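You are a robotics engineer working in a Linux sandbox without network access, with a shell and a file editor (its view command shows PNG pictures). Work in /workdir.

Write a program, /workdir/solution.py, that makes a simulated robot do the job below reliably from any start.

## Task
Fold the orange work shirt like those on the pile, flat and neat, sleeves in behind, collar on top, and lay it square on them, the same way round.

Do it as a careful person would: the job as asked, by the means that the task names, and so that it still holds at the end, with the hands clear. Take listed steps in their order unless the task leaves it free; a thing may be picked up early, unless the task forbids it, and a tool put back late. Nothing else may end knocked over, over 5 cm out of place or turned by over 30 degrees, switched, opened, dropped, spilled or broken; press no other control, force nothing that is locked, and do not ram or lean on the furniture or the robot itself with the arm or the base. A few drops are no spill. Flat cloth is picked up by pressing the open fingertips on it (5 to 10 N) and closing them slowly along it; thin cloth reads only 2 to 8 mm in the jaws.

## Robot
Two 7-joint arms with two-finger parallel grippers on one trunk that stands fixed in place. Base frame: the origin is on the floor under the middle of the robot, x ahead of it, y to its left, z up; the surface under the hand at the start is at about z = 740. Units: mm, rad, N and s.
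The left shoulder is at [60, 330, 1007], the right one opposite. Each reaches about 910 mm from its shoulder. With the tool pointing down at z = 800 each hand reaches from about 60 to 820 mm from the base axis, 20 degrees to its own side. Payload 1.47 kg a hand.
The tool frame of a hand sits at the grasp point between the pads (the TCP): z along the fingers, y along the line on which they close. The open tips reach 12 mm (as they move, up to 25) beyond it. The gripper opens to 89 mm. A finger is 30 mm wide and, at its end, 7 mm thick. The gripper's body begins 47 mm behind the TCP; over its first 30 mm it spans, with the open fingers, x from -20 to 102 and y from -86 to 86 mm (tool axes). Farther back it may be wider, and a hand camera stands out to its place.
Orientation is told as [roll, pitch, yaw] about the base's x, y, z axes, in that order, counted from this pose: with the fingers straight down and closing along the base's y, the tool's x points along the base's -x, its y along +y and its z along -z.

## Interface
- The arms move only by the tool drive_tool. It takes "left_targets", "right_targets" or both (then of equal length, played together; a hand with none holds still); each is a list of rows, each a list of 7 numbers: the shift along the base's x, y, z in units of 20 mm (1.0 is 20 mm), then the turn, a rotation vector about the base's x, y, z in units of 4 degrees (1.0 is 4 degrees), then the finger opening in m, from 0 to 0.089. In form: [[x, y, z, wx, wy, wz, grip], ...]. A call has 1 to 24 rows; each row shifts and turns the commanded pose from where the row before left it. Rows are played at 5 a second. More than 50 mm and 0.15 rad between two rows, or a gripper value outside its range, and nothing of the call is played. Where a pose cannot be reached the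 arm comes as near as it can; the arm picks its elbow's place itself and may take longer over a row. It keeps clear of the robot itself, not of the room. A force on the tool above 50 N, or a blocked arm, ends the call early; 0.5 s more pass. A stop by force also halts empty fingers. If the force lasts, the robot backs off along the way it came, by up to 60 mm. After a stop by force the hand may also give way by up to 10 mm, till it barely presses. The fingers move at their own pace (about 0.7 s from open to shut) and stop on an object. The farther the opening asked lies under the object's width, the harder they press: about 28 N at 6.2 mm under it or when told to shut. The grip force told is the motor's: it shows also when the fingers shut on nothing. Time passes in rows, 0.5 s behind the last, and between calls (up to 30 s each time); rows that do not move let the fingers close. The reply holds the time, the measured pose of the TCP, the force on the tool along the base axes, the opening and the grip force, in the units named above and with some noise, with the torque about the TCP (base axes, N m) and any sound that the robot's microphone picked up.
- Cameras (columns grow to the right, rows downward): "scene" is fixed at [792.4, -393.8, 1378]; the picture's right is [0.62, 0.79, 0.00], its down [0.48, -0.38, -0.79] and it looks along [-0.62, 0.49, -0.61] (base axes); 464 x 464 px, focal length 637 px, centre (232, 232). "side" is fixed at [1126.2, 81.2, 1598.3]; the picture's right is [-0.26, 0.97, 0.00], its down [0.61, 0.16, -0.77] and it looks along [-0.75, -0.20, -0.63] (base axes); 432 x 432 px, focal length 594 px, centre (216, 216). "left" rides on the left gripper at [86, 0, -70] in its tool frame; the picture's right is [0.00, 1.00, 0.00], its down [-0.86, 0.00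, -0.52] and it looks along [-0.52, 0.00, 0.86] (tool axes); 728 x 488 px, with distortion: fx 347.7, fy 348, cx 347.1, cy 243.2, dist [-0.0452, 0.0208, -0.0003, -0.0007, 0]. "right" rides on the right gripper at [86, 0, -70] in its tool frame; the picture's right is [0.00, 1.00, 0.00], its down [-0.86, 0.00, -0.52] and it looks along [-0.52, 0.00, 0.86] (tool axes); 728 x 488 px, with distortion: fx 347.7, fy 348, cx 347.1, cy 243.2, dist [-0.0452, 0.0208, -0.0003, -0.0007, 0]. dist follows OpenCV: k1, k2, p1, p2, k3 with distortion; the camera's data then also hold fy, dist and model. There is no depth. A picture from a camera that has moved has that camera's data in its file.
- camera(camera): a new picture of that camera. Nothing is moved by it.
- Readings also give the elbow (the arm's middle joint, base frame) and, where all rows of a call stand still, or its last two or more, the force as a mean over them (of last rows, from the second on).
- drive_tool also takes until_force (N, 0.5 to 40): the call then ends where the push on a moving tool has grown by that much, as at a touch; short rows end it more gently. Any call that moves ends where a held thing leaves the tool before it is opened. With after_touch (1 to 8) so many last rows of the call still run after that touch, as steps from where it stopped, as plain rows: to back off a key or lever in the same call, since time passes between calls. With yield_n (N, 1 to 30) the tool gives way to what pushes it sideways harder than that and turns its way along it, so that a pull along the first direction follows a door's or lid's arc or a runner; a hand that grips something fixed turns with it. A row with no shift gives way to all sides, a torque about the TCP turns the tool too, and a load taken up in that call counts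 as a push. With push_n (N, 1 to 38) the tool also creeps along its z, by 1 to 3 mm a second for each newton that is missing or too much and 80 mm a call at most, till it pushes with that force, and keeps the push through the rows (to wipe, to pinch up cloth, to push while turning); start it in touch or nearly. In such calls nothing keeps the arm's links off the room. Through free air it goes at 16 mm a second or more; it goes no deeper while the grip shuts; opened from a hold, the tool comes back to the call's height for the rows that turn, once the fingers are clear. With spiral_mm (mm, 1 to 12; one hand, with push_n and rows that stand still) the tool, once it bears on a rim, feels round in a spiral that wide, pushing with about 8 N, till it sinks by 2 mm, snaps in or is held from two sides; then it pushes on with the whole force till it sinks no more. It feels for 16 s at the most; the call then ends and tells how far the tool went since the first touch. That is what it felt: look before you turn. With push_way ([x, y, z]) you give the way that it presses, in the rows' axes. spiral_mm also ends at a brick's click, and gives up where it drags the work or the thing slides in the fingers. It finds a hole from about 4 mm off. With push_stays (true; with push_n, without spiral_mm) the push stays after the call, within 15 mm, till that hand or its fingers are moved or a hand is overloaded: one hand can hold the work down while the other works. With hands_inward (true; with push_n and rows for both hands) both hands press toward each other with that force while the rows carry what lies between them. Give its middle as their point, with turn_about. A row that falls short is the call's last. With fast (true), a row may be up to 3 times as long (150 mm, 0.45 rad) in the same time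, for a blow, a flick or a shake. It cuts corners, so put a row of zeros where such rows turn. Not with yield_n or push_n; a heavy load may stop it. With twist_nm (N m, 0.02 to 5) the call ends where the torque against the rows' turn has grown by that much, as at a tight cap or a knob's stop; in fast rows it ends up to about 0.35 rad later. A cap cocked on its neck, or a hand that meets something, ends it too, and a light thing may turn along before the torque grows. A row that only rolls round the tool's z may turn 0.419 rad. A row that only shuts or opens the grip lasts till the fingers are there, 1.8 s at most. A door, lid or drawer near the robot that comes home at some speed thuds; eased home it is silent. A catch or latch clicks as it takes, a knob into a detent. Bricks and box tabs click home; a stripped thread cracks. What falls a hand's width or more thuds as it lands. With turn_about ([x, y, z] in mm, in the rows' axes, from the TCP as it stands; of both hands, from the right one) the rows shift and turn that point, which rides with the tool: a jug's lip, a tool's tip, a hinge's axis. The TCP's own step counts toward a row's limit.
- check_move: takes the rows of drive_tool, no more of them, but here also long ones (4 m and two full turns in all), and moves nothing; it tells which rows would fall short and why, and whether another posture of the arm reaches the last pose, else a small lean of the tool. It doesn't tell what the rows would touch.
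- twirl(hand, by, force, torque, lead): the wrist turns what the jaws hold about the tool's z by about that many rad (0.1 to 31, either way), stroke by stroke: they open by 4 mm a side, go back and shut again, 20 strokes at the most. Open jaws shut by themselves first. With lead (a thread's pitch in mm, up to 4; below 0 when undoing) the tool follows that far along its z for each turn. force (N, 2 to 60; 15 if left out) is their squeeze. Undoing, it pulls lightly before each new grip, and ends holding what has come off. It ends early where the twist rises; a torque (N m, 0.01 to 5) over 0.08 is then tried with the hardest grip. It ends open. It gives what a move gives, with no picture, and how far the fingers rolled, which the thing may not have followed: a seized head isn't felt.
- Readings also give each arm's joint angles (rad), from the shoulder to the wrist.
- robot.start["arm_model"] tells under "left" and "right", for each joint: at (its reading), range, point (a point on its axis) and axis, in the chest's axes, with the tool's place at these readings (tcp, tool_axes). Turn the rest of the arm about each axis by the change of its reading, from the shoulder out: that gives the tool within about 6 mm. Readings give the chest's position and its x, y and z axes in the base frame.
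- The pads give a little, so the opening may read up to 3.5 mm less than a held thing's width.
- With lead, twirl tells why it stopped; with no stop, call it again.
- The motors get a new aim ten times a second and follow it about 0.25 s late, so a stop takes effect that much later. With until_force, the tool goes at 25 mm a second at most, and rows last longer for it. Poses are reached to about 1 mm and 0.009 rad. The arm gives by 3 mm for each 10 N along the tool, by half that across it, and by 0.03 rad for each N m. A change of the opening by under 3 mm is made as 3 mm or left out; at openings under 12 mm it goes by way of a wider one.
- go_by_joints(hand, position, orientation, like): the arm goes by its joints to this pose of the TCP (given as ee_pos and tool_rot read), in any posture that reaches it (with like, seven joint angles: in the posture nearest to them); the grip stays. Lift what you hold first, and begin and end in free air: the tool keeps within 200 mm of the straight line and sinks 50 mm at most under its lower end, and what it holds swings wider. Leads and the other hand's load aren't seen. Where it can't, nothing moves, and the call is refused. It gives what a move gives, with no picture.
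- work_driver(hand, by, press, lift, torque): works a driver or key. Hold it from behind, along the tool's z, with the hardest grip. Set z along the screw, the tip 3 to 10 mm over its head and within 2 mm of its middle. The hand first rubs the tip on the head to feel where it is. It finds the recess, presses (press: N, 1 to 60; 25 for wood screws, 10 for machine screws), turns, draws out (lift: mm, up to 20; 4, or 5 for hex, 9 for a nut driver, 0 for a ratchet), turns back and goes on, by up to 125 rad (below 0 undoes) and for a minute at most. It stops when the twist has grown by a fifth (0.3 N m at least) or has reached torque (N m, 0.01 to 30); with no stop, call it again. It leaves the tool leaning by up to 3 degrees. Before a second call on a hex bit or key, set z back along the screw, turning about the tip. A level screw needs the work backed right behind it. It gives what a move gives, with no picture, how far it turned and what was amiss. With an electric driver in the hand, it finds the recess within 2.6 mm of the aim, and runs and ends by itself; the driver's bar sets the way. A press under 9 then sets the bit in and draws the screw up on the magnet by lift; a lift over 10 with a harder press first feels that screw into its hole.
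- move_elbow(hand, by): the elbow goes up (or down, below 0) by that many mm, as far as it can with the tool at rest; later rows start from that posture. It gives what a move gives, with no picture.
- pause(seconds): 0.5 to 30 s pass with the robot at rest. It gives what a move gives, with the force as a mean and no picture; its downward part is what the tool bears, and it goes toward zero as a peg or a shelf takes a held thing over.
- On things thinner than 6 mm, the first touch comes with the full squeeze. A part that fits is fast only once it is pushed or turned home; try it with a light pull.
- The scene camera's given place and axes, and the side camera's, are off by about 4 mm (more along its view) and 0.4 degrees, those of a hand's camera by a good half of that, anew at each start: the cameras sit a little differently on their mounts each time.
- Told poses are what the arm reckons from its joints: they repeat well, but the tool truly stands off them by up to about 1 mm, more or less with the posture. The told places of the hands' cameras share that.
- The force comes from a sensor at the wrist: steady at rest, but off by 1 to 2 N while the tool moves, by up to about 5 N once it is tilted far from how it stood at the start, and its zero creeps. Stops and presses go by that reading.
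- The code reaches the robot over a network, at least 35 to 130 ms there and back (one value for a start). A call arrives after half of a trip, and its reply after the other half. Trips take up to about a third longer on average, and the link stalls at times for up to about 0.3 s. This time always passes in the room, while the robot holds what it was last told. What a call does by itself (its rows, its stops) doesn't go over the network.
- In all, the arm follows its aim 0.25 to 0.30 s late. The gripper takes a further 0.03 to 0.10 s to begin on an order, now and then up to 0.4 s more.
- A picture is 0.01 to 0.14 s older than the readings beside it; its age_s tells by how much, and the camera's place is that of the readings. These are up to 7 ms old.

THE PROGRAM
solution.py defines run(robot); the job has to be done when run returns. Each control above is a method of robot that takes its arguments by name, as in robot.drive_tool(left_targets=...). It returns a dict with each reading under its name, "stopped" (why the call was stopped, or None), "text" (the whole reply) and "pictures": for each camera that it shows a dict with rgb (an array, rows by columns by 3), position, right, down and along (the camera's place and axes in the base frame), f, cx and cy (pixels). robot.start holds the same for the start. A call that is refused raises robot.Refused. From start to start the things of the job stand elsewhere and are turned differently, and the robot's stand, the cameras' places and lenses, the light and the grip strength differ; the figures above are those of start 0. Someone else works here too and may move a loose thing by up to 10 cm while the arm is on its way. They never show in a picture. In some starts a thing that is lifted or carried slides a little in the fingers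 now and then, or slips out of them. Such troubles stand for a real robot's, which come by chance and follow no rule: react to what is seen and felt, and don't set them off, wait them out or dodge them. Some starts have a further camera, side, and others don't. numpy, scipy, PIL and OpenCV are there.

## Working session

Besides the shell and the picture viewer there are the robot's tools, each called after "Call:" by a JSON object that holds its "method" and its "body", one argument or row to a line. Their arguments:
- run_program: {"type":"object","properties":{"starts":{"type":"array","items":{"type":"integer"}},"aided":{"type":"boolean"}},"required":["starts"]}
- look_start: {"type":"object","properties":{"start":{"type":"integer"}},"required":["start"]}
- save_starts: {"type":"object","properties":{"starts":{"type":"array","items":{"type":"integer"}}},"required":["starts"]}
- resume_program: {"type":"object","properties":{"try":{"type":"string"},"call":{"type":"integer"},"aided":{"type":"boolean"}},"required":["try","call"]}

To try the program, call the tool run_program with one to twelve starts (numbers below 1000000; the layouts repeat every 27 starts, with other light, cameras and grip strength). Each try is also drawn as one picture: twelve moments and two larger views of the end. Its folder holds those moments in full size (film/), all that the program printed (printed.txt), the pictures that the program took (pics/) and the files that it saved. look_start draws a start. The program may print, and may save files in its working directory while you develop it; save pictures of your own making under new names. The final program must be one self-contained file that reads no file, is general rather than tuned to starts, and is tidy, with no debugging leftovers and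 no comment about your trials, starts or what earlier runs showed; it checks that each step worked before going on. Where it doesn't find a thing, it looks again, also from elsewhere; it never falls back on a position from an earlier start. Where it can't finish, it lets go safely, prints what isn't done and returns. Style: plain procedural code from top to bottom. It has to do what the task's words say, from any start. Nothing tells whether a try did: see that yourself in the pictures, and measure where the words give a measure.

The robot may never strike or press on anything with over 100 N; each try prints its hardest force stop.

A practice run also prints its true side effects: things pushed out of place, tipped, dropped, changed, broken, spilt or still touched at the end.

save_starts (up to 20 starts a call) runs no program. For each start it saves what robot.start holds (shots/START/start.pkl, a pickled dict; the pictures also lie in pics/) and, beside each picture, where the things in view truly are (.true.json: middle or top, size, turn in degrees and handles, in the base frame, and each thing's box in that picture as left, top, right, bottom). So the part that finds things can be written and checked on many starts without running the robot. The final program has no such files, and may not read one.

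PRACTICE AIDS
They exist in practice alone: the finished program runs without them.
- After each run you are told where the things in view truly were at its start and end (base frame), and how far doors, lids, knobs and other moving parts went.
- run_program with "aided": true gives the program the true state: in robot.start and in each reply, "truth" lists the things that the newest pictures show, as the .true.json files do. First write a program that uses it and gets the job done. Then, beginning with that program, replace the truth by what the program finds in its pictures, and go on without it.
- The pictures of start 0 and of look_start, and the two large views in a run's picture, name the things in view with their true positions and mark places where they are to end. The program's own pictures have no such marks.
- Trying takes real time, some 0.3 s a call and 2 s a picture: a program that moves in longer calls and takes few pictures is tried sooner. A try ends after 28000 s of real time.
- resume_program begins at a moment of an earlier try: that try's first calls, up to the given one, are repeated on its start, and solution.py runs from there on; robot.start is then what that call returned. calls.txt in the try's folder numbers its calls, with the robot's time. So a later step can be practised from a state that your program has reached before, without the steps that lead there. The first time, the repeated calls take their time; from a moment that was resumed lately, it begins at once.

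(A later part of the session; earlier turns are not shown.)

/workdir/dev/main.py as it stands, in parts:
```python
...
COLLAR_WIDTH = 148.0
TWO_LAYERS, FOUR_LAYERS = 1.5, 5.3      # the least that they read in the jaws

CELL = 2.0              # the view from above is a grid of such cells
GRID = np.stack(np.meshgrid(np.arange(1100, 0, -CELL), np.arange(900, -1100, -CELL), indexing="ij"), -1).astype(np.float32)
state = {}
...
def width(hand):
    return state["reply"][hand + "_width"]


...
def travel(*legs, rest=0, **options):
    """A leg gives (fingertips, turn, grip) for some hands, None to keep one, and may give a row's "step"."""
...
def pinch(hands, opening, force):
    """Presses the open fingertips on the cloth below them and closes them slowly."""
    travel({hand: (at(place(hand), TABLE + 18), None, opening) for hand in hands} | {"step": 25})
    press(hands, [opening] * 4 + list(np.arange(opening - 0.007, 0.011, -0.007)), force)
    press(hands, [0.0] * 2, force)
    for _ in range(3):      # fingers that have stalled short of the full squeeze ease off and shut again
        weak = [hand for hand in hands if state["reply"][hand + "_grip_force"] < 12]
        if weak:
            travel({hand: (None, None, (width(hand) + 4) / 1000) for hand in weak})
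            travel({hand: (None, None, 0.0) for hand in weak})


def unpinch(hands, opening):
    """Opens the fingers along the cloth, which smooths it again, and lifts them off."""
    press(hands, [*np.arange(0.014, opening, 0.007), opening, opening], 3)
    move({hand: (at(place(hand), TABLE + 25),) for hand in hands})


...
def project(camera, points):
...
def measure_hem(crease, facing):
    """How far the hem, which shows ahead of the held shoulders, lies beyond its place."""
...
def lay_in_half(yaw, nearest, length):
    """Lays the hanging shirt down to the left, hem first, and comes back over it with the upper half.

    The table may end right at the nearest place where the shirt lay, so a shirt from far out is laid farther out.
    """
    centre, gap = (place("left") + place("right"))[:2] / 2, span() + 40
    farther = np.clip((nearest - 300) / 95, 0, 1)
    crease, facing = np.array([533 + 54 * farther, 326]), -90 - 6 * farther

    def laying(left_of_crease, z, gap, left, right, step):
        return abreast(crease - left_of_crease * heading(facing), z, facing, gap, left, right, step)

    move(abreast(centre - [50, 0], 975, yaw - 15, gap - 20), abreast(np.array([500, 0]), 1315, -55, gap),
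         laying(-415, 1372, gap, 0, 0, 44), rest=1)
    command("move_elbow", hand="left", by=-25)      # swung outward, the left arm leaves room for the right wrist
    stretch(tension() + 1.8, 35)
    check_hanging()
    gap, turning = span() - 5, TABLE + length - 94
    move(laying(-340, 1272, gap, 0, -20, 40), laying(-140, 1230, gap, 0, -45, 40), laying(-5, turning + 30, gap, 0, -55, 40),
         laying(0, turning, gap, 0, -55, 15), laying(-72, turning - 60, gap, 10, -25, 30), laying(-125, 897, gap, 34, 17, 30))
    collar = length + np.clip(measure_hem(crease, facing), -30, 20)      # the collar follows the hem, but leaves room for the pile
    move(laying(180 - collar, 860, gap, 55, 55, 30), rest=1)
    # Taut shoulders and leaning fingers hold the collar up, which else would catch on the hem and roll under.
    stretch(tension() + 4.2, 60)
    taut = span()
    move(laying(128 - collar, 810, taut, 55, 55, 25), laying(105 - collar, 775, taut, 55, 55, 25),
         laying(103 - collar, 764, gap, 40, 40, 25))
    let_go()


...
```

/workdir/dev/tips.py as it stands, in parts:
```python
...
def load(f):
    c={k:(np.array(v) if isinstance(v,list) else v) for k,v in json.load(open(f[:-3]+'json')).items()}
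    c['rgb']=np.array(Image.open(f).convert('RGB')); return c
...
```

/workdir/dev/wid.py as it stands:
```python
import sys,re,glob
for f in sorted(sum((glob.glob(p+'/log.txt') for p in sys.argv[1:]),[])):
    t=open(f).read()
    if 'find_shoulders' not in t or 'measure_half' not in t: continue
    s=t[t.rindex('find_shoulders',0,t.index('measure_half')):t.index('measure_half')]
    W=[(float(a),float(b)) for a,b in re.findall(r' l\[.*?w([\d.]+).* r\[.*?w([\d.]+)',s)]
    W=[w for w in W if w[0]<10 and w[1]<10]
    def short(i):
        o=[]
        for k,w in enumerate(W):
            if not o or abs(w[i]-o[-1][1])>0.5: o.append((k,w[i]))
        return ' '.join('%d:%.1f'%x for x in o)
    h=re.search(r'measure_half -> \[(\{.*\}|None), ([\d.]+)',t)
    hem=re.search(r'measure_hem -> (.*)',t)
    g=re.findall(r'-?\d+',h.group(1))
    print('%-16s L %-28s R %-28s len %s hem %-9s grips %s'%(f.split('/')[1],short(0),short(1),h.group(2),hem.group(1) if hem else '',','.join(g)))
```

Call:
{"method": "run_program", "body": {
  "starts": [27017,789121,27012,891233,54017,54012,54001,54007,54008,54016,54022,54023]
}}

```text
start 27017: the program ran to its end; ended at 156 s after 88 calls; force stops 0; side effects: none; picture: runs/073_start27017/film.png
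truly, at the start (base frame, mm): orange work shirt middle [488.0, 48.0, 759.0], its own corners (two of the hem, then the upper outer ends) [[419.0, 288.0, 742.0], [396.0, -158.0, 745.0], [567.0, -135.0, 741.0], [516.0, 246.0, 741.0]], the middle of its top edge [594.0, 22.0, 742.0], 37% lying open
truly, at the end (base frame, mm): orange work shirt middle [472.0, -489.0, 809.0], its own corners (two of the hem, then the upper outer ends) [[585.0, -406.0, 800.0], [592.0, -465.0, 804.0], [533.0, -393.0, 800.0], [515.0, -524.0, 808.0]], the middle of its top edge [651.0, -429.0, 801.0], 30% lying open; folded orange work shirt middle [480.0, -484.0, 789.0], turned -73.0 degrees
   measure_hem -> -6.8
   measure_half -> [{'left': [717, 310], 'right': [682, 68]}, 359.5, None]
   measure_half -> [{'left': [717, 310], 'right': [682, 69]}, 360.7, None]
   pile_shift -> [0, 0]
   measure_folded -> [[0, 3, 14, 3], 0.5, [2, 142]]

start 789121: the program ran to its end; ended at 162 s after 90 calls; force stops 0; side effects: none; picture: runs/073_start789121/film.png
truly, at the start (base frame, mm): orange work shirt middle [386.0, -1.0, 759.0], its own corners (two of the hem, then the upper outer ends) [[270.0, 221.0, 742.0], [339.0, -221.0, 745.0], [501.0, -163.0, 741.0], [373.0, 199.0, 741.0]], the middle of its top edge [496.0, -5.0, 742.0], 37% lying open; folded orange work shirt middle [530.0, -524.0, 789.0], turned -99.0 degrees; folded orange work shirt middle [542.0, -527.0, 769.0], turned -98.0 degrees; folded orange work shirt middle [535.0, -529.0, 749.0], turned -101.0 degrees
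truly, at the end (base frame, mm): orange work shirt middle [511.0, -525.0, 811.0], its own corners (two of the hem, then the upper outer ends) [[637.0, -521.0, 801.0], [622.0, -574.0, 804.0], [593.0, -471.0, 800.0], [562.0, -586.0, 808.0]], the middle of its top edge [698.0, -558.0, 801.0], 28% lying open; folded orange work shirt middle [529.0, -526.0, 789.0], turned -99.0 degrees
   measure_hem -> -12.0
   measure_half -> [{'left': [675, 333], 'right': [660, 95]}, 365.0, None]
   measure_half -> [{'left': [676, 333], 'right': [661, 94]}, 364.7, None]
   pile_shift -> [0, 0]
   measure_folded -> [[4, 2, 13, 6], -9.4, [0, 145]]

start 27012: the program ran to its end; ended at 163 s after 90 calls; force stops 0; side effects: none; picture: runs/073_start27012/film.png
truly, at the start (base frame, mm): orange work shirt middle [579.0, 85.0, 759.0], its own corners (two of the hem, then the upper outer ends) [[560.0, 335.0, 742.0], [448.0, -98.0, 745.0], [620.0, -110.0, 741.0], [646.0, 274.0, 741.0]], the middle of its top edge [677.0, 38.0, 742.0], 37% lying open; folded orange work shirt middle [601.0, -459.0, 789.0], turned -89.0 degrees; folded orange work shirt middle [611.0, -450.0, 769.0], turned -88.0 degrees; folded orange work shirt middle [608.0, -459.0, 749.0], turned -91.0 degrees
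truly, at the end (base frame, mm): orange work shirt middle [590.0, -467.0, 810.0], its own corners (two of the hem, then the upper outer ends) [[715.0, -438.0, 800.0], [711.0, -498.0, 804.0], [670.0, -403.0, 801.0], [639.0, -506.0, 808.0]], the middle of its top edge [780.0, -462.0, 800.0], 29% lying open; folded orange work shirt middle [601.0, -464.0, 789.0], turned -90.0 degrees
   measure_hem -> 3.4
   measure_half -> [{'left': [743, 304], 'right': [698, 71]}, 367.1, None]
   measure_half -> [{'left': [743, 303], 'right': [697, 70]}, 366.2, None]
   pile_shift -> [0, 0]
   measure_folded -> [[4, 4, 14, 4], 1.0, [-2, 144]]

start 891233: the program ran to its end; ended at 159 s after 89 calls; force stops 0; side effects: none; picture: runs/073_start891233/film.png
truly, at the start (base frame, mm): orange work shirt middle [488.0, 48.0, 759.0], its own corners (two of the hem, then the upper outer ends) [[419.0, 288.0, 742.0], [396.0, -158.0, 745.0], [567.0, -135.0, 741.0], [516.0, 246.0, 741.0]], the middle of its top edge [594.0, 22.0, 742.0], 37% lying open; folded orange work shirt middle [473.0, -483.0, 789.0], turned -75.0 degrees; folded orange work shirt middle [479.0, -478.0, 769.0], turned -74.0 degrees; folded orange work shirt middle [476.0, -482.0, 749.0], turned -77.0 degrees
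truly, at the end (base frame, mm): orange work shirt middle [470.0, -480.0, 810.0], its own corners (two of the hem, then the upper outer ends) [[570.0, -418.0, 800.0], [612.0, -475.0, 802.0], [521.0, -393.0, 800.0], [454.0, -428.0, 819.0]], the middle of its top edge [651.0, -426.0, 800.0], 29% lying open; folded orange work shirt middle [484.0, -481.0, 789.0], turned -73.0 degrees
   measure_hem -> 8.3
   measure_half -> [{'left': [720, 297], 'right': [686, 49]}, 353.7, None]
   measure_half -> [{'left': [720, 297], 'right': [686, 48]}, 353.2, None]
   pile_shift -> [0, 0]
   measure_folded -> [[-2, 1, 14, 6], -2.2, [-1, 147]]

start 54017: the program ran to its end; ended at 170 s after 90 calls; force stops 0; side effects: none; picture: runs/073_start54017/film.png
truly, at the start (base frame, mm): orange work shirt middle [488.0, 48.0, 759.0], its own corners (two of the hem, then the upper outer ends) [[419.0, 288.0, 742.0], [396.0, -158.0, 745.0], [567.0, -135.0, 741.0], [516.0, 246.0, 741.0]], the middle of its top edge [594.0, 22.0, 742.0], 37% lying open; folded orange work shirt middle [473.0, -483.0, 789.0], turned -75.0 degrees; folded orange work shirt middle [479.0, -478.0, 769.0], turned -74.0 degrees; folded orange work shirt middle [476.0, -482.0, 749.0], turned -77.0 degrees
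truly, at the end (base frame, mm): orange work shirt middle [463.0, -479.0, 810.0], its own corners (two of the hem, then the upper outer ends) [[582.0, -413.0, 802.0], [570.0, -469.0, 805.0], [520.0, -398.0, 800.0], [525.0, -505.0, 812.0]], the middle of its top edge [649.0, -426.0, 800.0], 30% lying open; folded orange work shirt middle [478.0, -479.0, 789.0], turned -74.0 degrees
   measure_hem -> 0.1
   measure_half -> [{'left': [699, 315], 'right': [674, 74]}, 362.0, None]
   measure_half -> [{'left': [699, 314], 'right': [674, 73]}, 361.9, None]
   pile_shift -> [0, 0]
   measure_folded -> [[13, 0, 14, 8], -3.1, [-3, 144]]

start 54012: the program ran to its end; ended at 158 s after 85 calls; force stops 0; side effects: none; picture: runs/073_start54012/film.png
truly, at the start (base frame, mm): orange work shirt middle [579.0, 85.0, 759.0], its own corners (two of the hem, then the upper outer ends) [[560.0, 335.0, 742.0], [448.0, -98.0, 745.0], [620.0, -110.0, 741.0], [646.0, 274.0, 741.0]], the middle of its top edge [677.0, 38.0, 742.0], 37% lying open; folded orange work shirt middle [601.0, -459.0, 789.0], turned -89.0 degrees; folded orange work shirt middle [611.0, -450.0, 769.0], turned -88.0 degrees
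truly, at the end (base frame, mm): orange work shirt middle [594.0, -457.0, 810.0], its own corners (two of the hem, then the upper outer ends) [[728.0, -416.0, 801.0], [723.0, -478.0, 803.0], [680.0, -388.0, 801.0], [635.0, -505.0, 808.0]], the middle of its top edge [776.0, -461.0, 800.0], 29% lying open; folded orange work shirt middle [597.0, -458.0, 789.0], turned -90.0 degrees
   measure_hem -> 4.5
   measure_half -> [{'left': [743, 308], 'right': [695, 71]}, 362.3, None]
   measure_half -> [{'left': [742, 308], 'right': [694, 71]}, 362.1, None]
   pile_shift -> [0, 0]
   measure_folded -> [[-2, 4, 14, 8], -4.7, [-2, 145]]

start 54001: the program ran to its end; ended at 165 s after 93 calls; force stops 0; side effects: none; picture: runs/073_start54001/film.png
truly, at the start (base frame, mm): orange work shirt middle [405.0, -105.0, 759.0], its own corners (two of the hem, then the upper outer ends) [[355.0, 140.0, 742.0], [298.0, -304.0, 745.0], [470.0, -293.0, 741.0], [448.0, 90.0, 741.0]], the middle of its top edge [509.0, -139.0, 742.0], 37% lying open; folded orange work shirt middle [546.0, -624.0, 789.0], turned -75.0 degrees; folded orange work shirt middle [552.0, -620.0, 769.0], turned -73.0 degrees; folded orange work shirt middle [549.0, -624.0, 749.0], turned -76.0 degrees
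truly, at the end (base frame, mm): orange work shirt middle [537.0, -630.0, 810.0], its own corners (two of the hem, then the upper outer ends) [[650.0, -563.0, 801.0], [641.0, -606.0, 806.0], [591.0, -540.0, 800.0], [605.0, -627.0, 811.0]], the middle of its top edge [724.0, -579.0, 801.0], 30% lying open; folded orange work shirt middle [553.0, -623.0, 789.0], turned -74.0 degrees
   measure_hem -> -10.0
   measure_half -> [{'left': [685, 322], 'right': [671, 76]}, 357.3, None]
   measure_half -> [{'left': [685, 322], 'right': [671, 76]}, 357.3, None]
   pile_shift -> [0, 0]
   measure_folded -> [[15, 0, 16, 0], -6.8, [-1, 145]]

start 54007: the program ran to its end; ended at 158 s after 92 calls; force stops 0; side effects: none; picture: runs/073_start54007/film.png
truly, at the start (base frame, mm): orange work shirt middle [491.0, -19.0, 759.0], its own corners (two of the hem, then the upper outer ends) [[394.0, 212.0, 742.0], [425.0, -234.0, 745.0], [592.0, -190.0, 741.0], [495.0, 181.0, 741.0]], the middle of its top edge [600.0, -32.0, 742.0], 37% lying open; folded orange work shirt middle [459.0, -523.0, 789.0], turned -94.0 degrees; folded orange work shirt middle [472.0, -521.0, 769.0], turned -93.0 degrees
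truly, at the end (base frame, mm): orange work shirt middle [448.0, -527.0, 810.0], its own corners (two of the hem, then the upper outer ends) [[584.0, -496.0, 801.0], [560.0, -568.0, 804.0], [525.0, -466.0, 800.0], [503.0, -550.0, 813.0]], the middle of its top edge [638.0, -535.0, 800.0], 30% lying open; folded orange work shirt middle [460.0, -528.0, 789.0], turned -93.0 degrees
   measure_hem -> 4.9
   measure_half -> [{'left': [693, 316], 'right': [675, 75]}, 362.6, None]
   measure_half -> [{'left': [693, 316], 'right': [675, 75]}, 362.5, None]
   pile_shift -> [0, 0]
   measure_folded -> [[9, -1, 14, 3], -0.7, [0, 144]]

start 54008: the program ran to its end; ended at 160 s after 88 calls; force stops 0; side effects: none; picture: runs/073_start54008/film.png
truly, at the start (base frame, mm): orange work shirt middle [544.0, 87.0, 759.0], its own corners (two of the hem, then the upper outer ends) [[520.0, 336.0, 742.0], [418.0, -99.0, 745.0], [590.0, -106.0, 741.0], [607.0, 277.0, 741.0]], the middle of its top edge [644.0, 43.0, 742.0], 37% lying open; folded orange work shirt middle [570.0, -438.0, 789.0], turned -101.0 degrees; folded orange work shirt middle [582.0, -439.0, 769.0], turned -100.0 degrees; folded orange work shirt middle [575.0, -441.0, 749.0], turned -103.0 degrees
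truly, at the end (base frame, mm): orange work shirt middle [552.0, -444.0, 810.0], its own corners (two of the hem, then the upper outer ends) [[700.0, -415.0, 800.0], [677.0, -480.0, 804.0], [655.0, -388.0, 800.0], [573.0, -496.0, 809.0]], the middle of its top edge [735.0, -468.0, 800.0], 29% lying open; folded orange work shirt middle [567.0, -445.0, 789.0], turned -100.0 degrees
   measure_hem -> -7.3
   measure_half -> [{'left': [737, 311], 'right': [692, 69]}, 358.8, None]
   measure_half -> [{'left': [735, 311], 'right': [691, 72]}, 360.7, None]
   pile_shift -> [0, 0]
   measure_folded -> [[2, 2, 15, 1], 5.8, [-10, 144]]

start 54016: the program ran to its end; ended at 169 s after 92 calls; force stops 0; side effects: none; picture: runs/073_start54016/film.png
truly, at the start (base frame, mm): orange work shirt middle [446.0, 63.0, 759.0], its own corners (two of the hem, then the upper outer ends) [[347.0, 292.0, 742.0], [382.0, -153.0, 745.0], [549.0, -108.0, 741.0], [448.0, 263.0, 741.0]], the middle of its top edge [555.0, 51.0, 742.0], 37% lying open; folded orange work shirt middle [484.0, -460.0, 789.0], turned -94.0 degrees; folded orange work shirt middle [497.0, -458.0, 769.0], turned -93.0 degrees; folded orange work shirt middle [490.0, -467.0, 749.0], turned -96.0 degrees
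truly, at the end (base frame, mm): orange work shirt middle [474.0, -463.0, 810.0], its own corners (two of the hem, then the upper outer ends) [[613.0, -437.0, 800.0], [602.0, -491.0, 802.0], [554.0, -388.0, 800.0], [510.0, -504.0, 808.0]], the middle of its top edge [657.0, -483.0, 800.0], 28% lying open; folded orange work shirt middle [484.0, -465.0, 789.0], turned -94.0 degrees
   measure_hem -> 8.0
   measure_half -> [{'left': [698, 300], 'right': [673, 50]}, 353.2, None]
   measure_half -> [{'left': [699, 300], 'right': [674, 49]}, 352.5, None]
   pile_shift -> [0, 0]
   measure_folded -> [[0, -3, 14, 0], -9.8, [-2, 147]]

start 54022: the program ran to its end; ended at 154 s after 89 calls; force stops 0; side effects: none; picture: runs/073_start54022/film.png
truly, at the start (base frame, mm): orange work shirt middle [361.0, 6.0, 759.0], its own corners (two of the hem, then the upper outer ends) [[270.0, 239.0, 742.0], [291.0, -208.0, 745.0], [458.0, -168.0, 741.0], [370.0, 206.0, 741.0]], the middle of its top edge [470.0, -9.0, 742.0], 37% lying open
truly, at the end (base frame, mm): orange work shirt middle [535.0, -471.0, 811.0], its own corners (two of the hem, then the upper outer ends) [[686.0, -469.0, 800.0], [644.0, -504.0, 803.0], [631.0, -415.0, 800.0], [591.0, -407.0, 823.0]], the middle of its top edge [710.0, -534.0, 800.0], 28% lying open; folded orange work shirt middle [541.0, -484.0, 789.0], turned -105.0 degrees
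   measure_hem -> -14.0
   measure_half -> [{'left': [693, 336], 'right': [671, 91]}, 357.8, None]
   measure_half -> [{'left': [694, 336], 'right': [673, 92]}, 359.3, None]
   pile_shift -> [0, 0]
   measure_folded -> [[5, -4, 13, 6], -11.7, [0, 142]]

start 54023: the program ran to its end; ended at 172 s after 92 calls; force stops 0; side effects: none; picture: runs/073_start54023/film.png
truly, at the start (base frame, mm): orange work shirt middle [508.0, -93.0, 759.0], its own corners (two of the hem, then the upper outer ends) [[370.0, 116.0, 742.0], [483.0, -316.0, 745.0], [639.0, -243.0, 741.0], [475.0, 105.0, 741.0]], the middle of its top edge [617.0, -85.0, 742.0], 37% lying open; folded orange work shirt middle [650.0, -602.0, 789.0], turned -97.0 degrees
truly, at the end (base frame, mm): orange work shirt middle [612.0, -616.0, 810.0], its own corners (two of the hem, then the upper outer ends) [[755.0, -587.0, 800.0], [731.0, -648.0, 803.0], [700.0, -559.0, 800.0], [652.0, -672.0, 808.0]], the middle of its top edge [795.0, -641.0, 800.0], 29% lying open; folded orange work shirt middle [625.0, -611.0, 789.0], turned -97.0 degrees
   measure_hem -> -10.2
   measure_half -> [{'left': [692, 331], 'right': [672, 100]}, 372.5, None]
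   measure_half -> [{'left': [689, 332], 'right': [670, 101]}, 373.0, None]
   pile_shift -> [0, 0]
   measure_folded -> [[7, 10, 13, -3], 1.2, [-5, 142]]
```

```bash
cd /workdir && cp dev/main.py dev/main_073.py; sed -i "s/ l\\\\\[.\*?w(\[\\\\d.\]+).\* r\\\\\[.\*?w(\[\\\\d.\]+)/&/" dev/wid.py; python3 - <<'EOF'
import re,glob
for f in sorted(glob.glob('runs/073*/log.txt')):
    t=open(f).read()
    for a,b in ((t.index('find_shoulders'),t.index('measure_half')),(t.index('measure_half',t.index('measure_half')+20),t.index('measure_folded'))):
        o={'l':[],'r':[]}
        for line in t[a:b].splitlines():
            for h,w,g in re.findall(r' ([lr])\[[^]]*\] F\[[^]]*\] w([\d.]+) g(\d+)',line):
                w,g=float(w),int(g)
                if w<13 and (not o[h] or abs(w-o[h][-1][0])>0.5 or abs(g-o[h][-1][1])>6): o[h].append((w,g))
        print('%-8s'%f.split('/')[1][9:],*['%s %-46s'%(h,' '.join('%.1f/%d'%x for x in o[h])) for h in o])
EOF
python3 dev/fin2.py runs/073_*
```

```text
27012    l 4.5/28 3.8/28                                  r 6.1/4 9.6/1 3.5/28                            
27012    l 12.5/3 8.0/14 7.0/12                           r 12.8/4 7.7/11 11.5/0 6.7/17                   
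27017    l 3.2/25                                         r 4.8/6 9.2/0 3.6/25                            
27017    l 11.6/6 7.6/16 6.8/14                           r 10.4/5 7.2/16 6.4/15                          
54001    l 12.8/1 3.6/28                                  r 4.0/10 8.5/1 3.6/20                           
54001    l 7.6/13 6.8/11                                  r 10.4/3 6.5/20 5.9/19                          
54007    l 3.1/23                                         r 6.5/3 9.9/0 3.6/23                            
54007    l 10.9/1 7.5/14                                  r 11.2/2 7.3/16                                 
54008    l 4.4/5 8.5/0 3.7/17                             r 4.4/7 9.2/0 3.7/25                            
54008    l 11.3/3 7.6/15 6.9/14                           r 11.5/3 7.1/14                                 
54012    l 3.6/27                                         r 3.6/27                                        
54012    l 11.2/3 8.1/22 7.3/20 6.7/19                    r 11.2/5 7.3/19 6.7/17                          
54016    l 4.8/4 9.2/0 3.6/21                             r 3.6/18                                        
54016    l 7.2/11 11.5/1 6.8/12                           r 7.2/12                                        
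54017    l 4.8/3 8.8/0 3.2/28                             r 7.5/5 11.2/0 4.4/28 3.6/28                    
54017    l 12.3/3 7.5/20                                  r 12.7/3 7.5/11 11.6/0 6.8/15                   
54022    l 5.5/15 4.8/14                                  r 7.8/3 11.8/0 4.1/20                           
54022    l 12.9/1 7.8/15 7.0/15                           r 8.1/11 12.6/0 7.8/14 7.0/13 6.3/12            
54023    l 4.7/6 9.1/0 3.6/28                             r 6.0/4 9.6/1 3.6/28                            
54023    l 12.7/3 7.3/24 6.5/22                           r 12.5/4 6.8/12                                 
789121   l 5.9/3 9.5/1 3.6/28                             r 5.9/4 10.1/0 4.0/27                           
789121   l 11.5/6 7.6/18 6.8/16                           r 11.5/3 6.8/17 5.9/15 5.2/28                   
891233   l 4.4/5 8.4/0 3.6/14                             r 4.0/4 8.0/0 3.2/16                            
891233   l 10.8/3 6.8/20 6.0/19                           r 11.6/5 7.2/19                                 
073_start27012   pile [352. 278.] shirt [369. 285.] end [372. 285.] beyond[near,right,far,left] [ 4.  4. 14.  4.] collar off 1 
073_start27017   pile [353. 280.] shirt [368. 284.] end [368. 286.] beyond[near,right,far,left] [-0.  3. 14.  3.] collar off 1 
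073_start54001   pile [356. 282.] shirt [387. 281.] end [385. 281.] beyond[near,right,far,left] [15.  0. 16.  0.] collar off -7 
073_start54007   pile [349. 278.] shirt [372. 280.] end [372. 280.] beyond[near,right,far,left] [ 9. -1. 14.  3.] collar off -1 
073_start54008   pile [351. 281.] shirt [369. 283.] end [370. 282.] beyond[near,right,far,left] [ 2.  2. 15.  1.] collar off 6 
073_start54012   pile [353. 282.] shirt [368. 285.] end [369. 285.] beyond[near,right,far,left] [-2.  4. 14.  8.] collar off -5 
073_start54016   pile [353. 281.] shirt [368. 277.] end [368. 277.] beyond[near,right,far,left] [ 0. -3. 14. -0.] collar off -10 
073_start54017   pile [355. 283.] shirt [382. 288.] end [381. 287.] beyond[near,right,far,left] [13.  0. 14.  8.] collar off -3 
073_start54022   pile [353. 281.] shirt [371. 281.] end [371. 283.] beyond[near,right,far,left] [ 5. -4. 13.  6.] collar off -12 
073_start54023   pile [355. 280.] shirt [374. 286.] end [378. 284.] beyond[near,right,far,left] [ 7. 10. 13. -3.] collar off 1 
073_start789121  pile [357. 284.] shirt [379. 287.] end [380. 287.] beyond[near,right,far,left] [ 4.  2. 13.  6.] collar off -9 
073_start891233  pile [353. 280.] shirt [365. 287.] end [364. 289.] beyond[near,right,far,left] [-2.  1. 14.  6.] collar off -2 
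```

View /tmp/s.png

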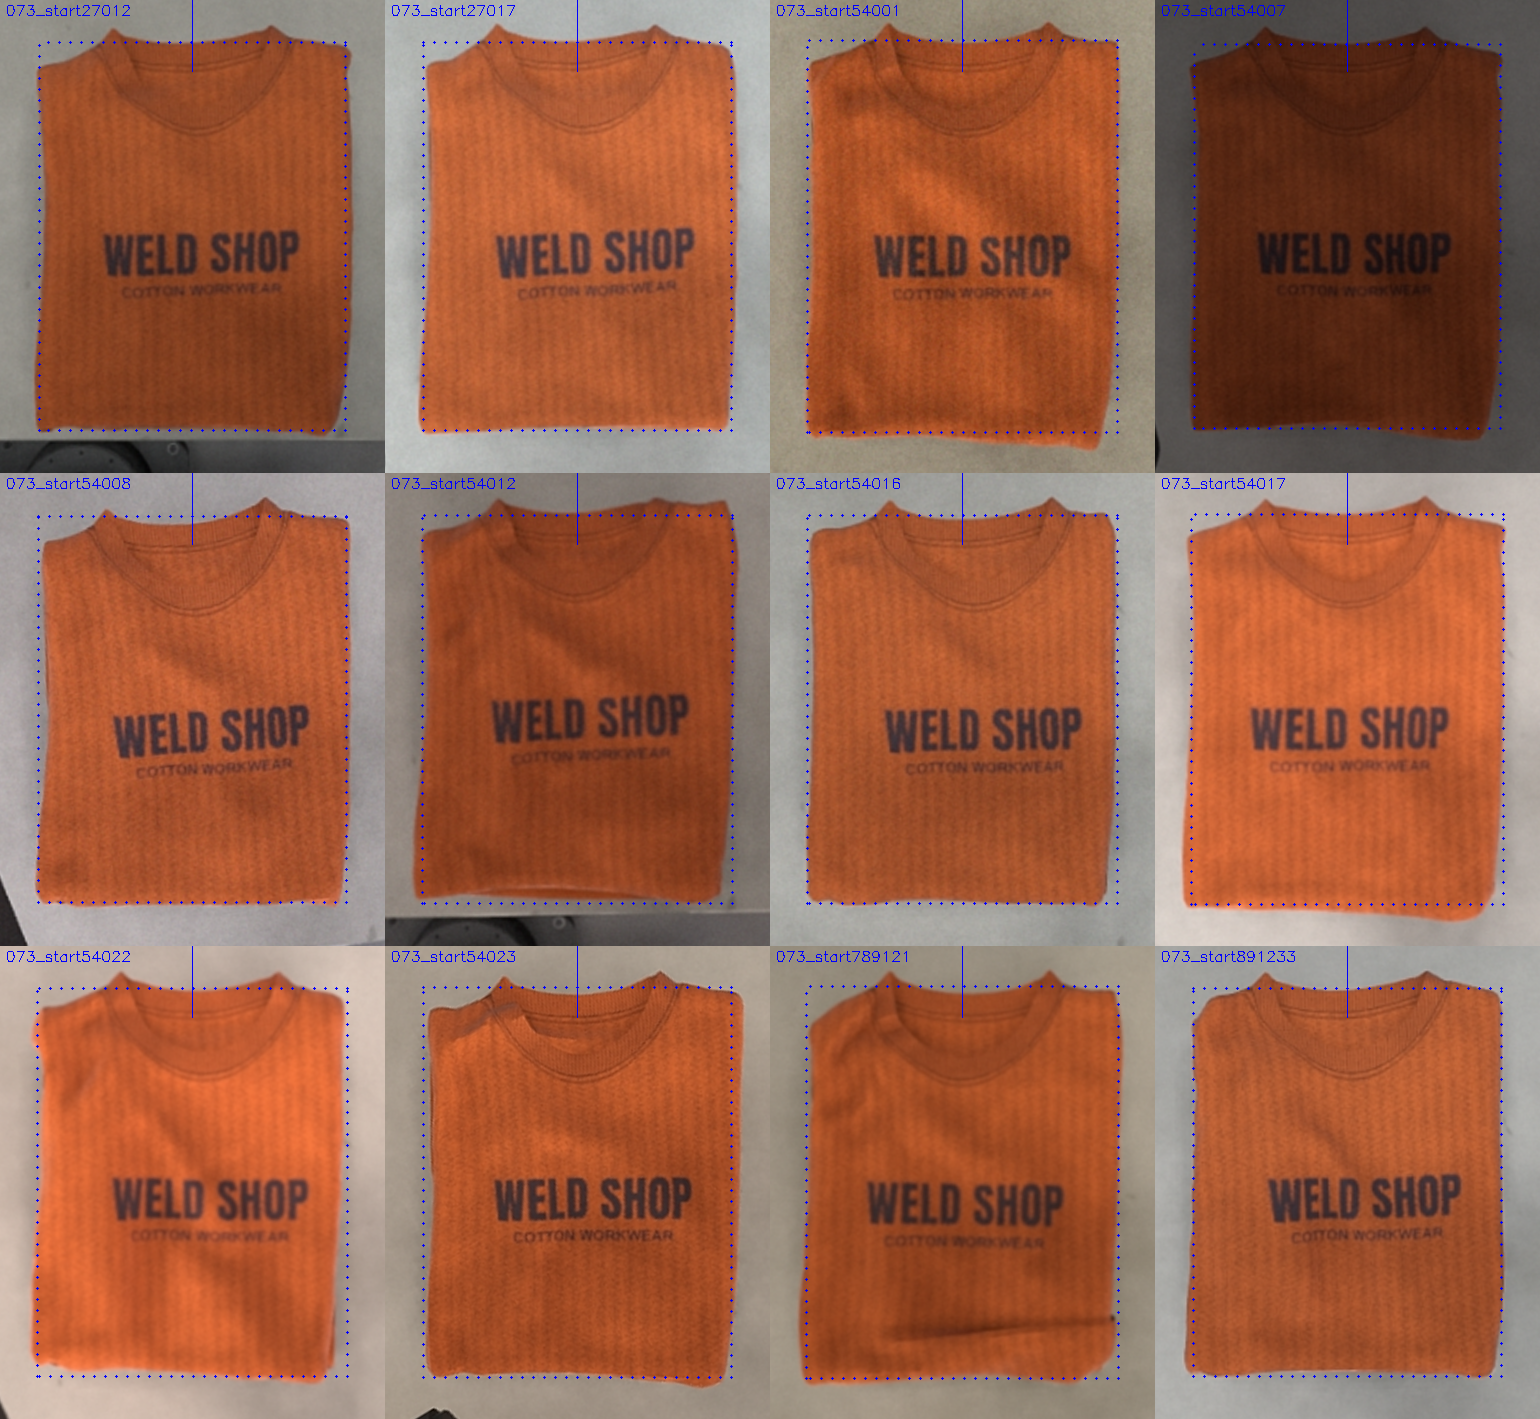

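```bash
cd /workdir && ls runs/073_start54001/film | head -20; python3 - <<'EOF'
import json,glob
f=sorted(glob.glob('shots/*/*true.json')+glob.glob('shots/*/pics/*true.json'))[0]
for t in json.load(open(f)) if isinstance(json.load(open(f)),list) else json.load(open(f)).get('things',[]):
    print({k:v for k,v in t.items() if k!='box'})
EOF
grep -l "truth own" runs/*/log.txt | tail -5; for f in $(grep -l "truth own" runs/*/log.txt | tail -6); do echo $f; grep "truth own" $f | tail -1; grep measure_folded $f; done
```

```text
00_0s.png
01_14s.png
02_29s.png
03_42s.png
04_55s.png
05_67s.png
06_88s.png
07_105s.png
08_117s.png
09_134s.png
10_153s.png
11_165s.png
{'name': 'orange work shirt', 'centre': [408.0, -37.0, 759.0], 'corners': [[658.0, -172.0, 743.0], [509.0, 172.0, 743.0], [235.0, 124.0, 786.0], [330.0, -261.0, 770.0]], 'top_z': 806.0, 'own_corners': [[287.0, 182.0, 742.0], [366.0, -258.0, 745.0], [527.0, -197.0, 741.0], [391.0, 163.0, 741.0]], 'lies_open': 0.37, 'neck': [518.0, -38.0, 742.0]}
{'name': 'folded orange work shirt', 'centre': [506.0, -603.0, 789.0], 'size': [286.0, 372.0, 20.0], 'yaw': -84.0, 'tilt': 0, 'foot_top_z': [779.0, 799.0]}
{'name': 'folded orange work shirt', 'centre': [515.0, -589.0, 769.0], 'size': [286.0, 372.0, 20.0], 'yaw': -83.0, 'tilt': 0, 'foot_top_z': [756.0, 781.0]}
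{'name': 'folded orange work shirt', 'centre': [511.0, -597.0, 749.0], 'size': [286.0, 372.0, 20.0], 'yaw': -85.0, 'tilt': 0, 'foot_top_z': [736.0, 762.0]}
runs/050_start169/log.txt
runs/050_start170/log.txt
runs/050_start171/log.txt
runs/050_start185/log.txt
runs/050_start201/log.txt
runs/050_start168/log.txt
   truth own [[601, -457, 800], [613, -529, 804], [534, -439, 800], [553, -550, 808]] neck [667.0, -466.0, 800.0] top 835.0 corners [[687, -613, 807], [615, -329, 807], [296, -411, 818], [346, -665, 807]]
   measure_folded -> [[17, 6, 10, 4], 0.2, 149.0]
runs/050_start169/log.txt
   truth own [[581, -508, 800], [579, -568, 800], [514, -469, 800], [478, -561, 815]] neck [627.0, -541.0, 800.0] top 838.0 corners [[615, -399, 813], [287, -382, 825], [276, -648, 834], [609, -685, 795]]
   measure_folded -> [[3, 6, 12, 3], -4.2, 145.0]
runs/050_start170/log.txt
   truth own [[686, -443, 801], [682, -524, 802], [635, -400, 801], [600, -491, 806]] neck [733.0, -469.0, 800.0] top 837.0 corners [[746, -325, 809], [422, -274, 813], [375, -530, 828], [698, -611, 804]]
   measure_folded -> [[1, 4, 8, 5], 2.0, 140.7]
runs/050_start171/log.txt
   truth own [[634, -593, 800], [634, -656, 800], [563, -544, 800], [554, -645, 809]] neck [680.0, -612.0, 800.0] top 837.0 corners [[675, -466, 810], [344, -457, 828], [338, -722, 826], [664, -756, 802]]
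   measure_folded -> [[-2, 5, 14, 3], -3.6, 144.0]
runs/050_start185/log.txt
   truth own [[758, -594, 800], [745, -649, 803], [706, -550, 800], [668, -667, 808]] neck [811.0, -626.0, 800.0] top 835.0 corners [[810, -497, 818], [477, -453, 822], [442, -710, 821], [785, -770, 803]]
   measure_folded -> [[13, 4, 13, 3], 4.3, 145.7]
runs/050_start201/log.txt
   truth own [[720, -441, 800], [726, -524, 800], [641, -407, 800], [644, -519, 806]] neck [766.0, -461.0, 800.0] top 840.0 corners [[754, -608, 807], [747, -316, 811], [427, -328, 820], [429, -594, 820]]
   measure_folded -> [[5, 9, 4, 2], 0.1, 149.0]
```

```bash
cd /workdir && python3 - <<'EOF'
import sys,glob,json,cv2,numpy as np
sys.path.insert(0,'dev')
import main as m
from PIL import Image
def load(f):
    c={k:(np.array(v) if isinstance(v,list) else v) for k,v in json.load(open(f[:-3]+'json')).items()}
    c['rgb']=np.array(Image.open(f).convert('RGB')); return c
out=[]
for d,c0,t0,c1,t1 in (('073_start54001',(546,-624),15,(553,-623),16),('073_start54017',(473,-483),15,(478,-479),16)):
    F=[f for f in sorted(glob.glob('runs/'+d+'/pics/*right*.png')) if '/000' not in f]
    for f,z,c,t in ((F[1],797,c0,t0),(F[-1],812,c1,t1)):
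        cam=load(f); S=1.1
        a,b=np.meshgrid(np.arange(220,-220,-1/S),np.arange(175,-175,-1/S),indexing='ij')
        P3=np.dstack([c[0]+a*np.cos(np.radians(t))-b*np.sin(np.radians(t)),c[1]+a*np.sin(np.radians(t))+b*np.cos(np.radians(t)),np.full(a.shape,z)])
        u,v=m.project(cam,P3); o=cv2.remap(cam['rgb'][...,::-1].copy(),u,v,cv2.INTER_CUBIC)
        P=lambda a,b:(int((175-b)*S),int((220-a)*S))
        cv2.rectangle(o,P(186,143),P(-186,-143),(255,0,0),1); out.append(o)
cv2.imwrite('/tmp/a.png',np.hstack(out))
EOF
```

```text
(no output)
```

View /tmp/a.png

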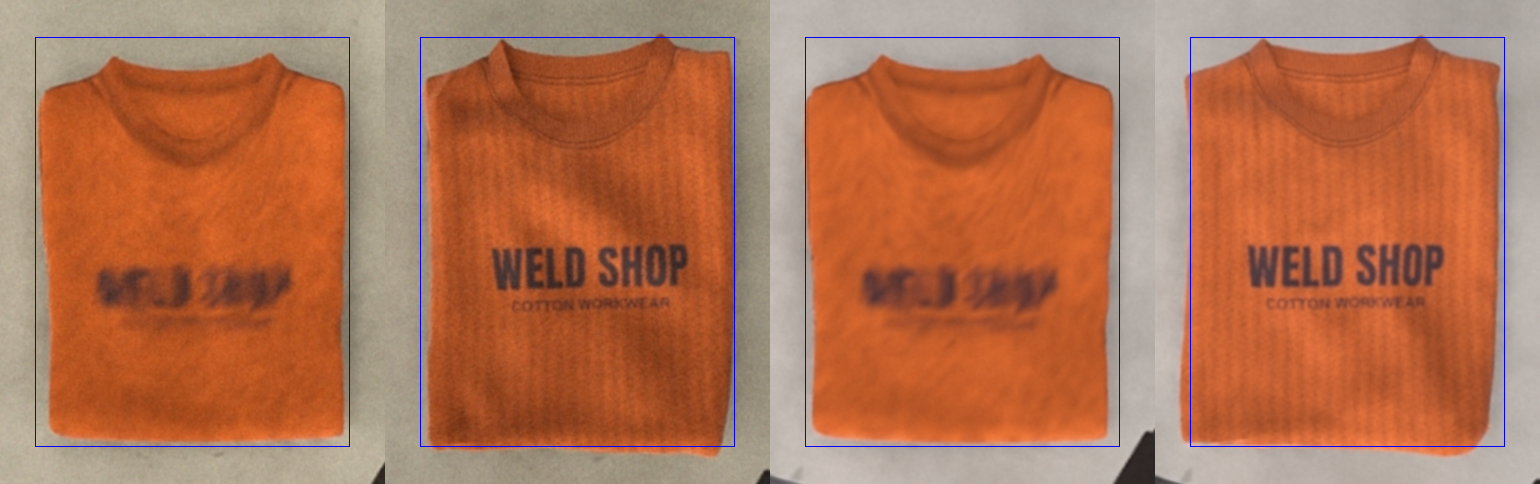

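```bash
cd /workdir && python3 - <<'EOF'
s=open('dev/main.py').read()
a=s.index("    for _ in range(3):      # fingers that have stalled"); b=s.index("def unpinch")
s=s[:a]+'''    for _ in range(3):      # fingers that have stalled short of the full squeeze ease off and shut again
        weak = [hand for hand in hands if state["reply"][hand + "_grip_force"] < FIRM_GRIP]
        if not weak:
            break
        travel({hand: (None, None, (width(hand) + 4) / 1000) for hand in weak})
        travel({hand: (None, None, 0.0) for hand in weak})


'''+s[b:]
s=s.replace("TWO_LAYERS, FOUR_LAYERS = 1.5, 5.3      # the least that they read in the jaws\n","TWO_LAYERS, FOUR_LAYERS = 1.5, 5.3      # the least that they read in the jaws\nFIRM_GRIP = 12.0        # N\n")
old='''    collar = length + np.clip(measure_hem(crease, facing), -30, 20)      # the collar follows the hem, but leaves room for the pile
'''
new='''    # The collar follows the hem, as far as that leaves room for the pile.
    collar = length + np.clip(measure_hem(crease, facing), -30, 20)
'''
assert old in s
s=s.replace(old,new)
open('dev/main.py','w').write(s)
EOF
awk 'length>132{print FILENAME": "FNR": "length}' dev/main.py; python3 -m pyflakes dev/main.py 2>/dev/null; cp dev/main.py dev/main_074.py; cp dev/main.py solution.py; python3 -c "import ast;ast.parse(open('solution.py').read())"; ls runs | sed 's/.*start//' | sort -un | tr '\n' ' ' | tail -c 700
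```

```text
0 1 2 3 4 5 6 7 8 9 10 11 12 13 14 15 16 17 18 19 20 21 22 23 24 25 26 27 29 30 34 35 37 38 39 50 51 53 66 77 85 86 87 94 96 99 101 103 108 110 116 120 125 127 131 133 135 143 146 147 148 154 158 160 162 163 164 165 166 167 168 169 170 171 174 185 201 1080 1081 1082 1083 1085 1086 1087 1088 1090 1103 1104 1106 2008 2011 2012 2013 2014 2015 2016 2018 2019 2020 2022 2024 5400 5401 5402 5403 5404 5406 5408 5411 5412 5419 5423 5425 27001 27003 27005 27008 27010 27012 27014 27017 27019 27021 27023 27025 54000 54001 54002 54004 54006 54007 54008 54009 54012 54013 54015 54016 54017 54020 54022 54023 123457 234571 345689 456791 567899 678917 789121 810005 810007 810009 891233 912349 
```

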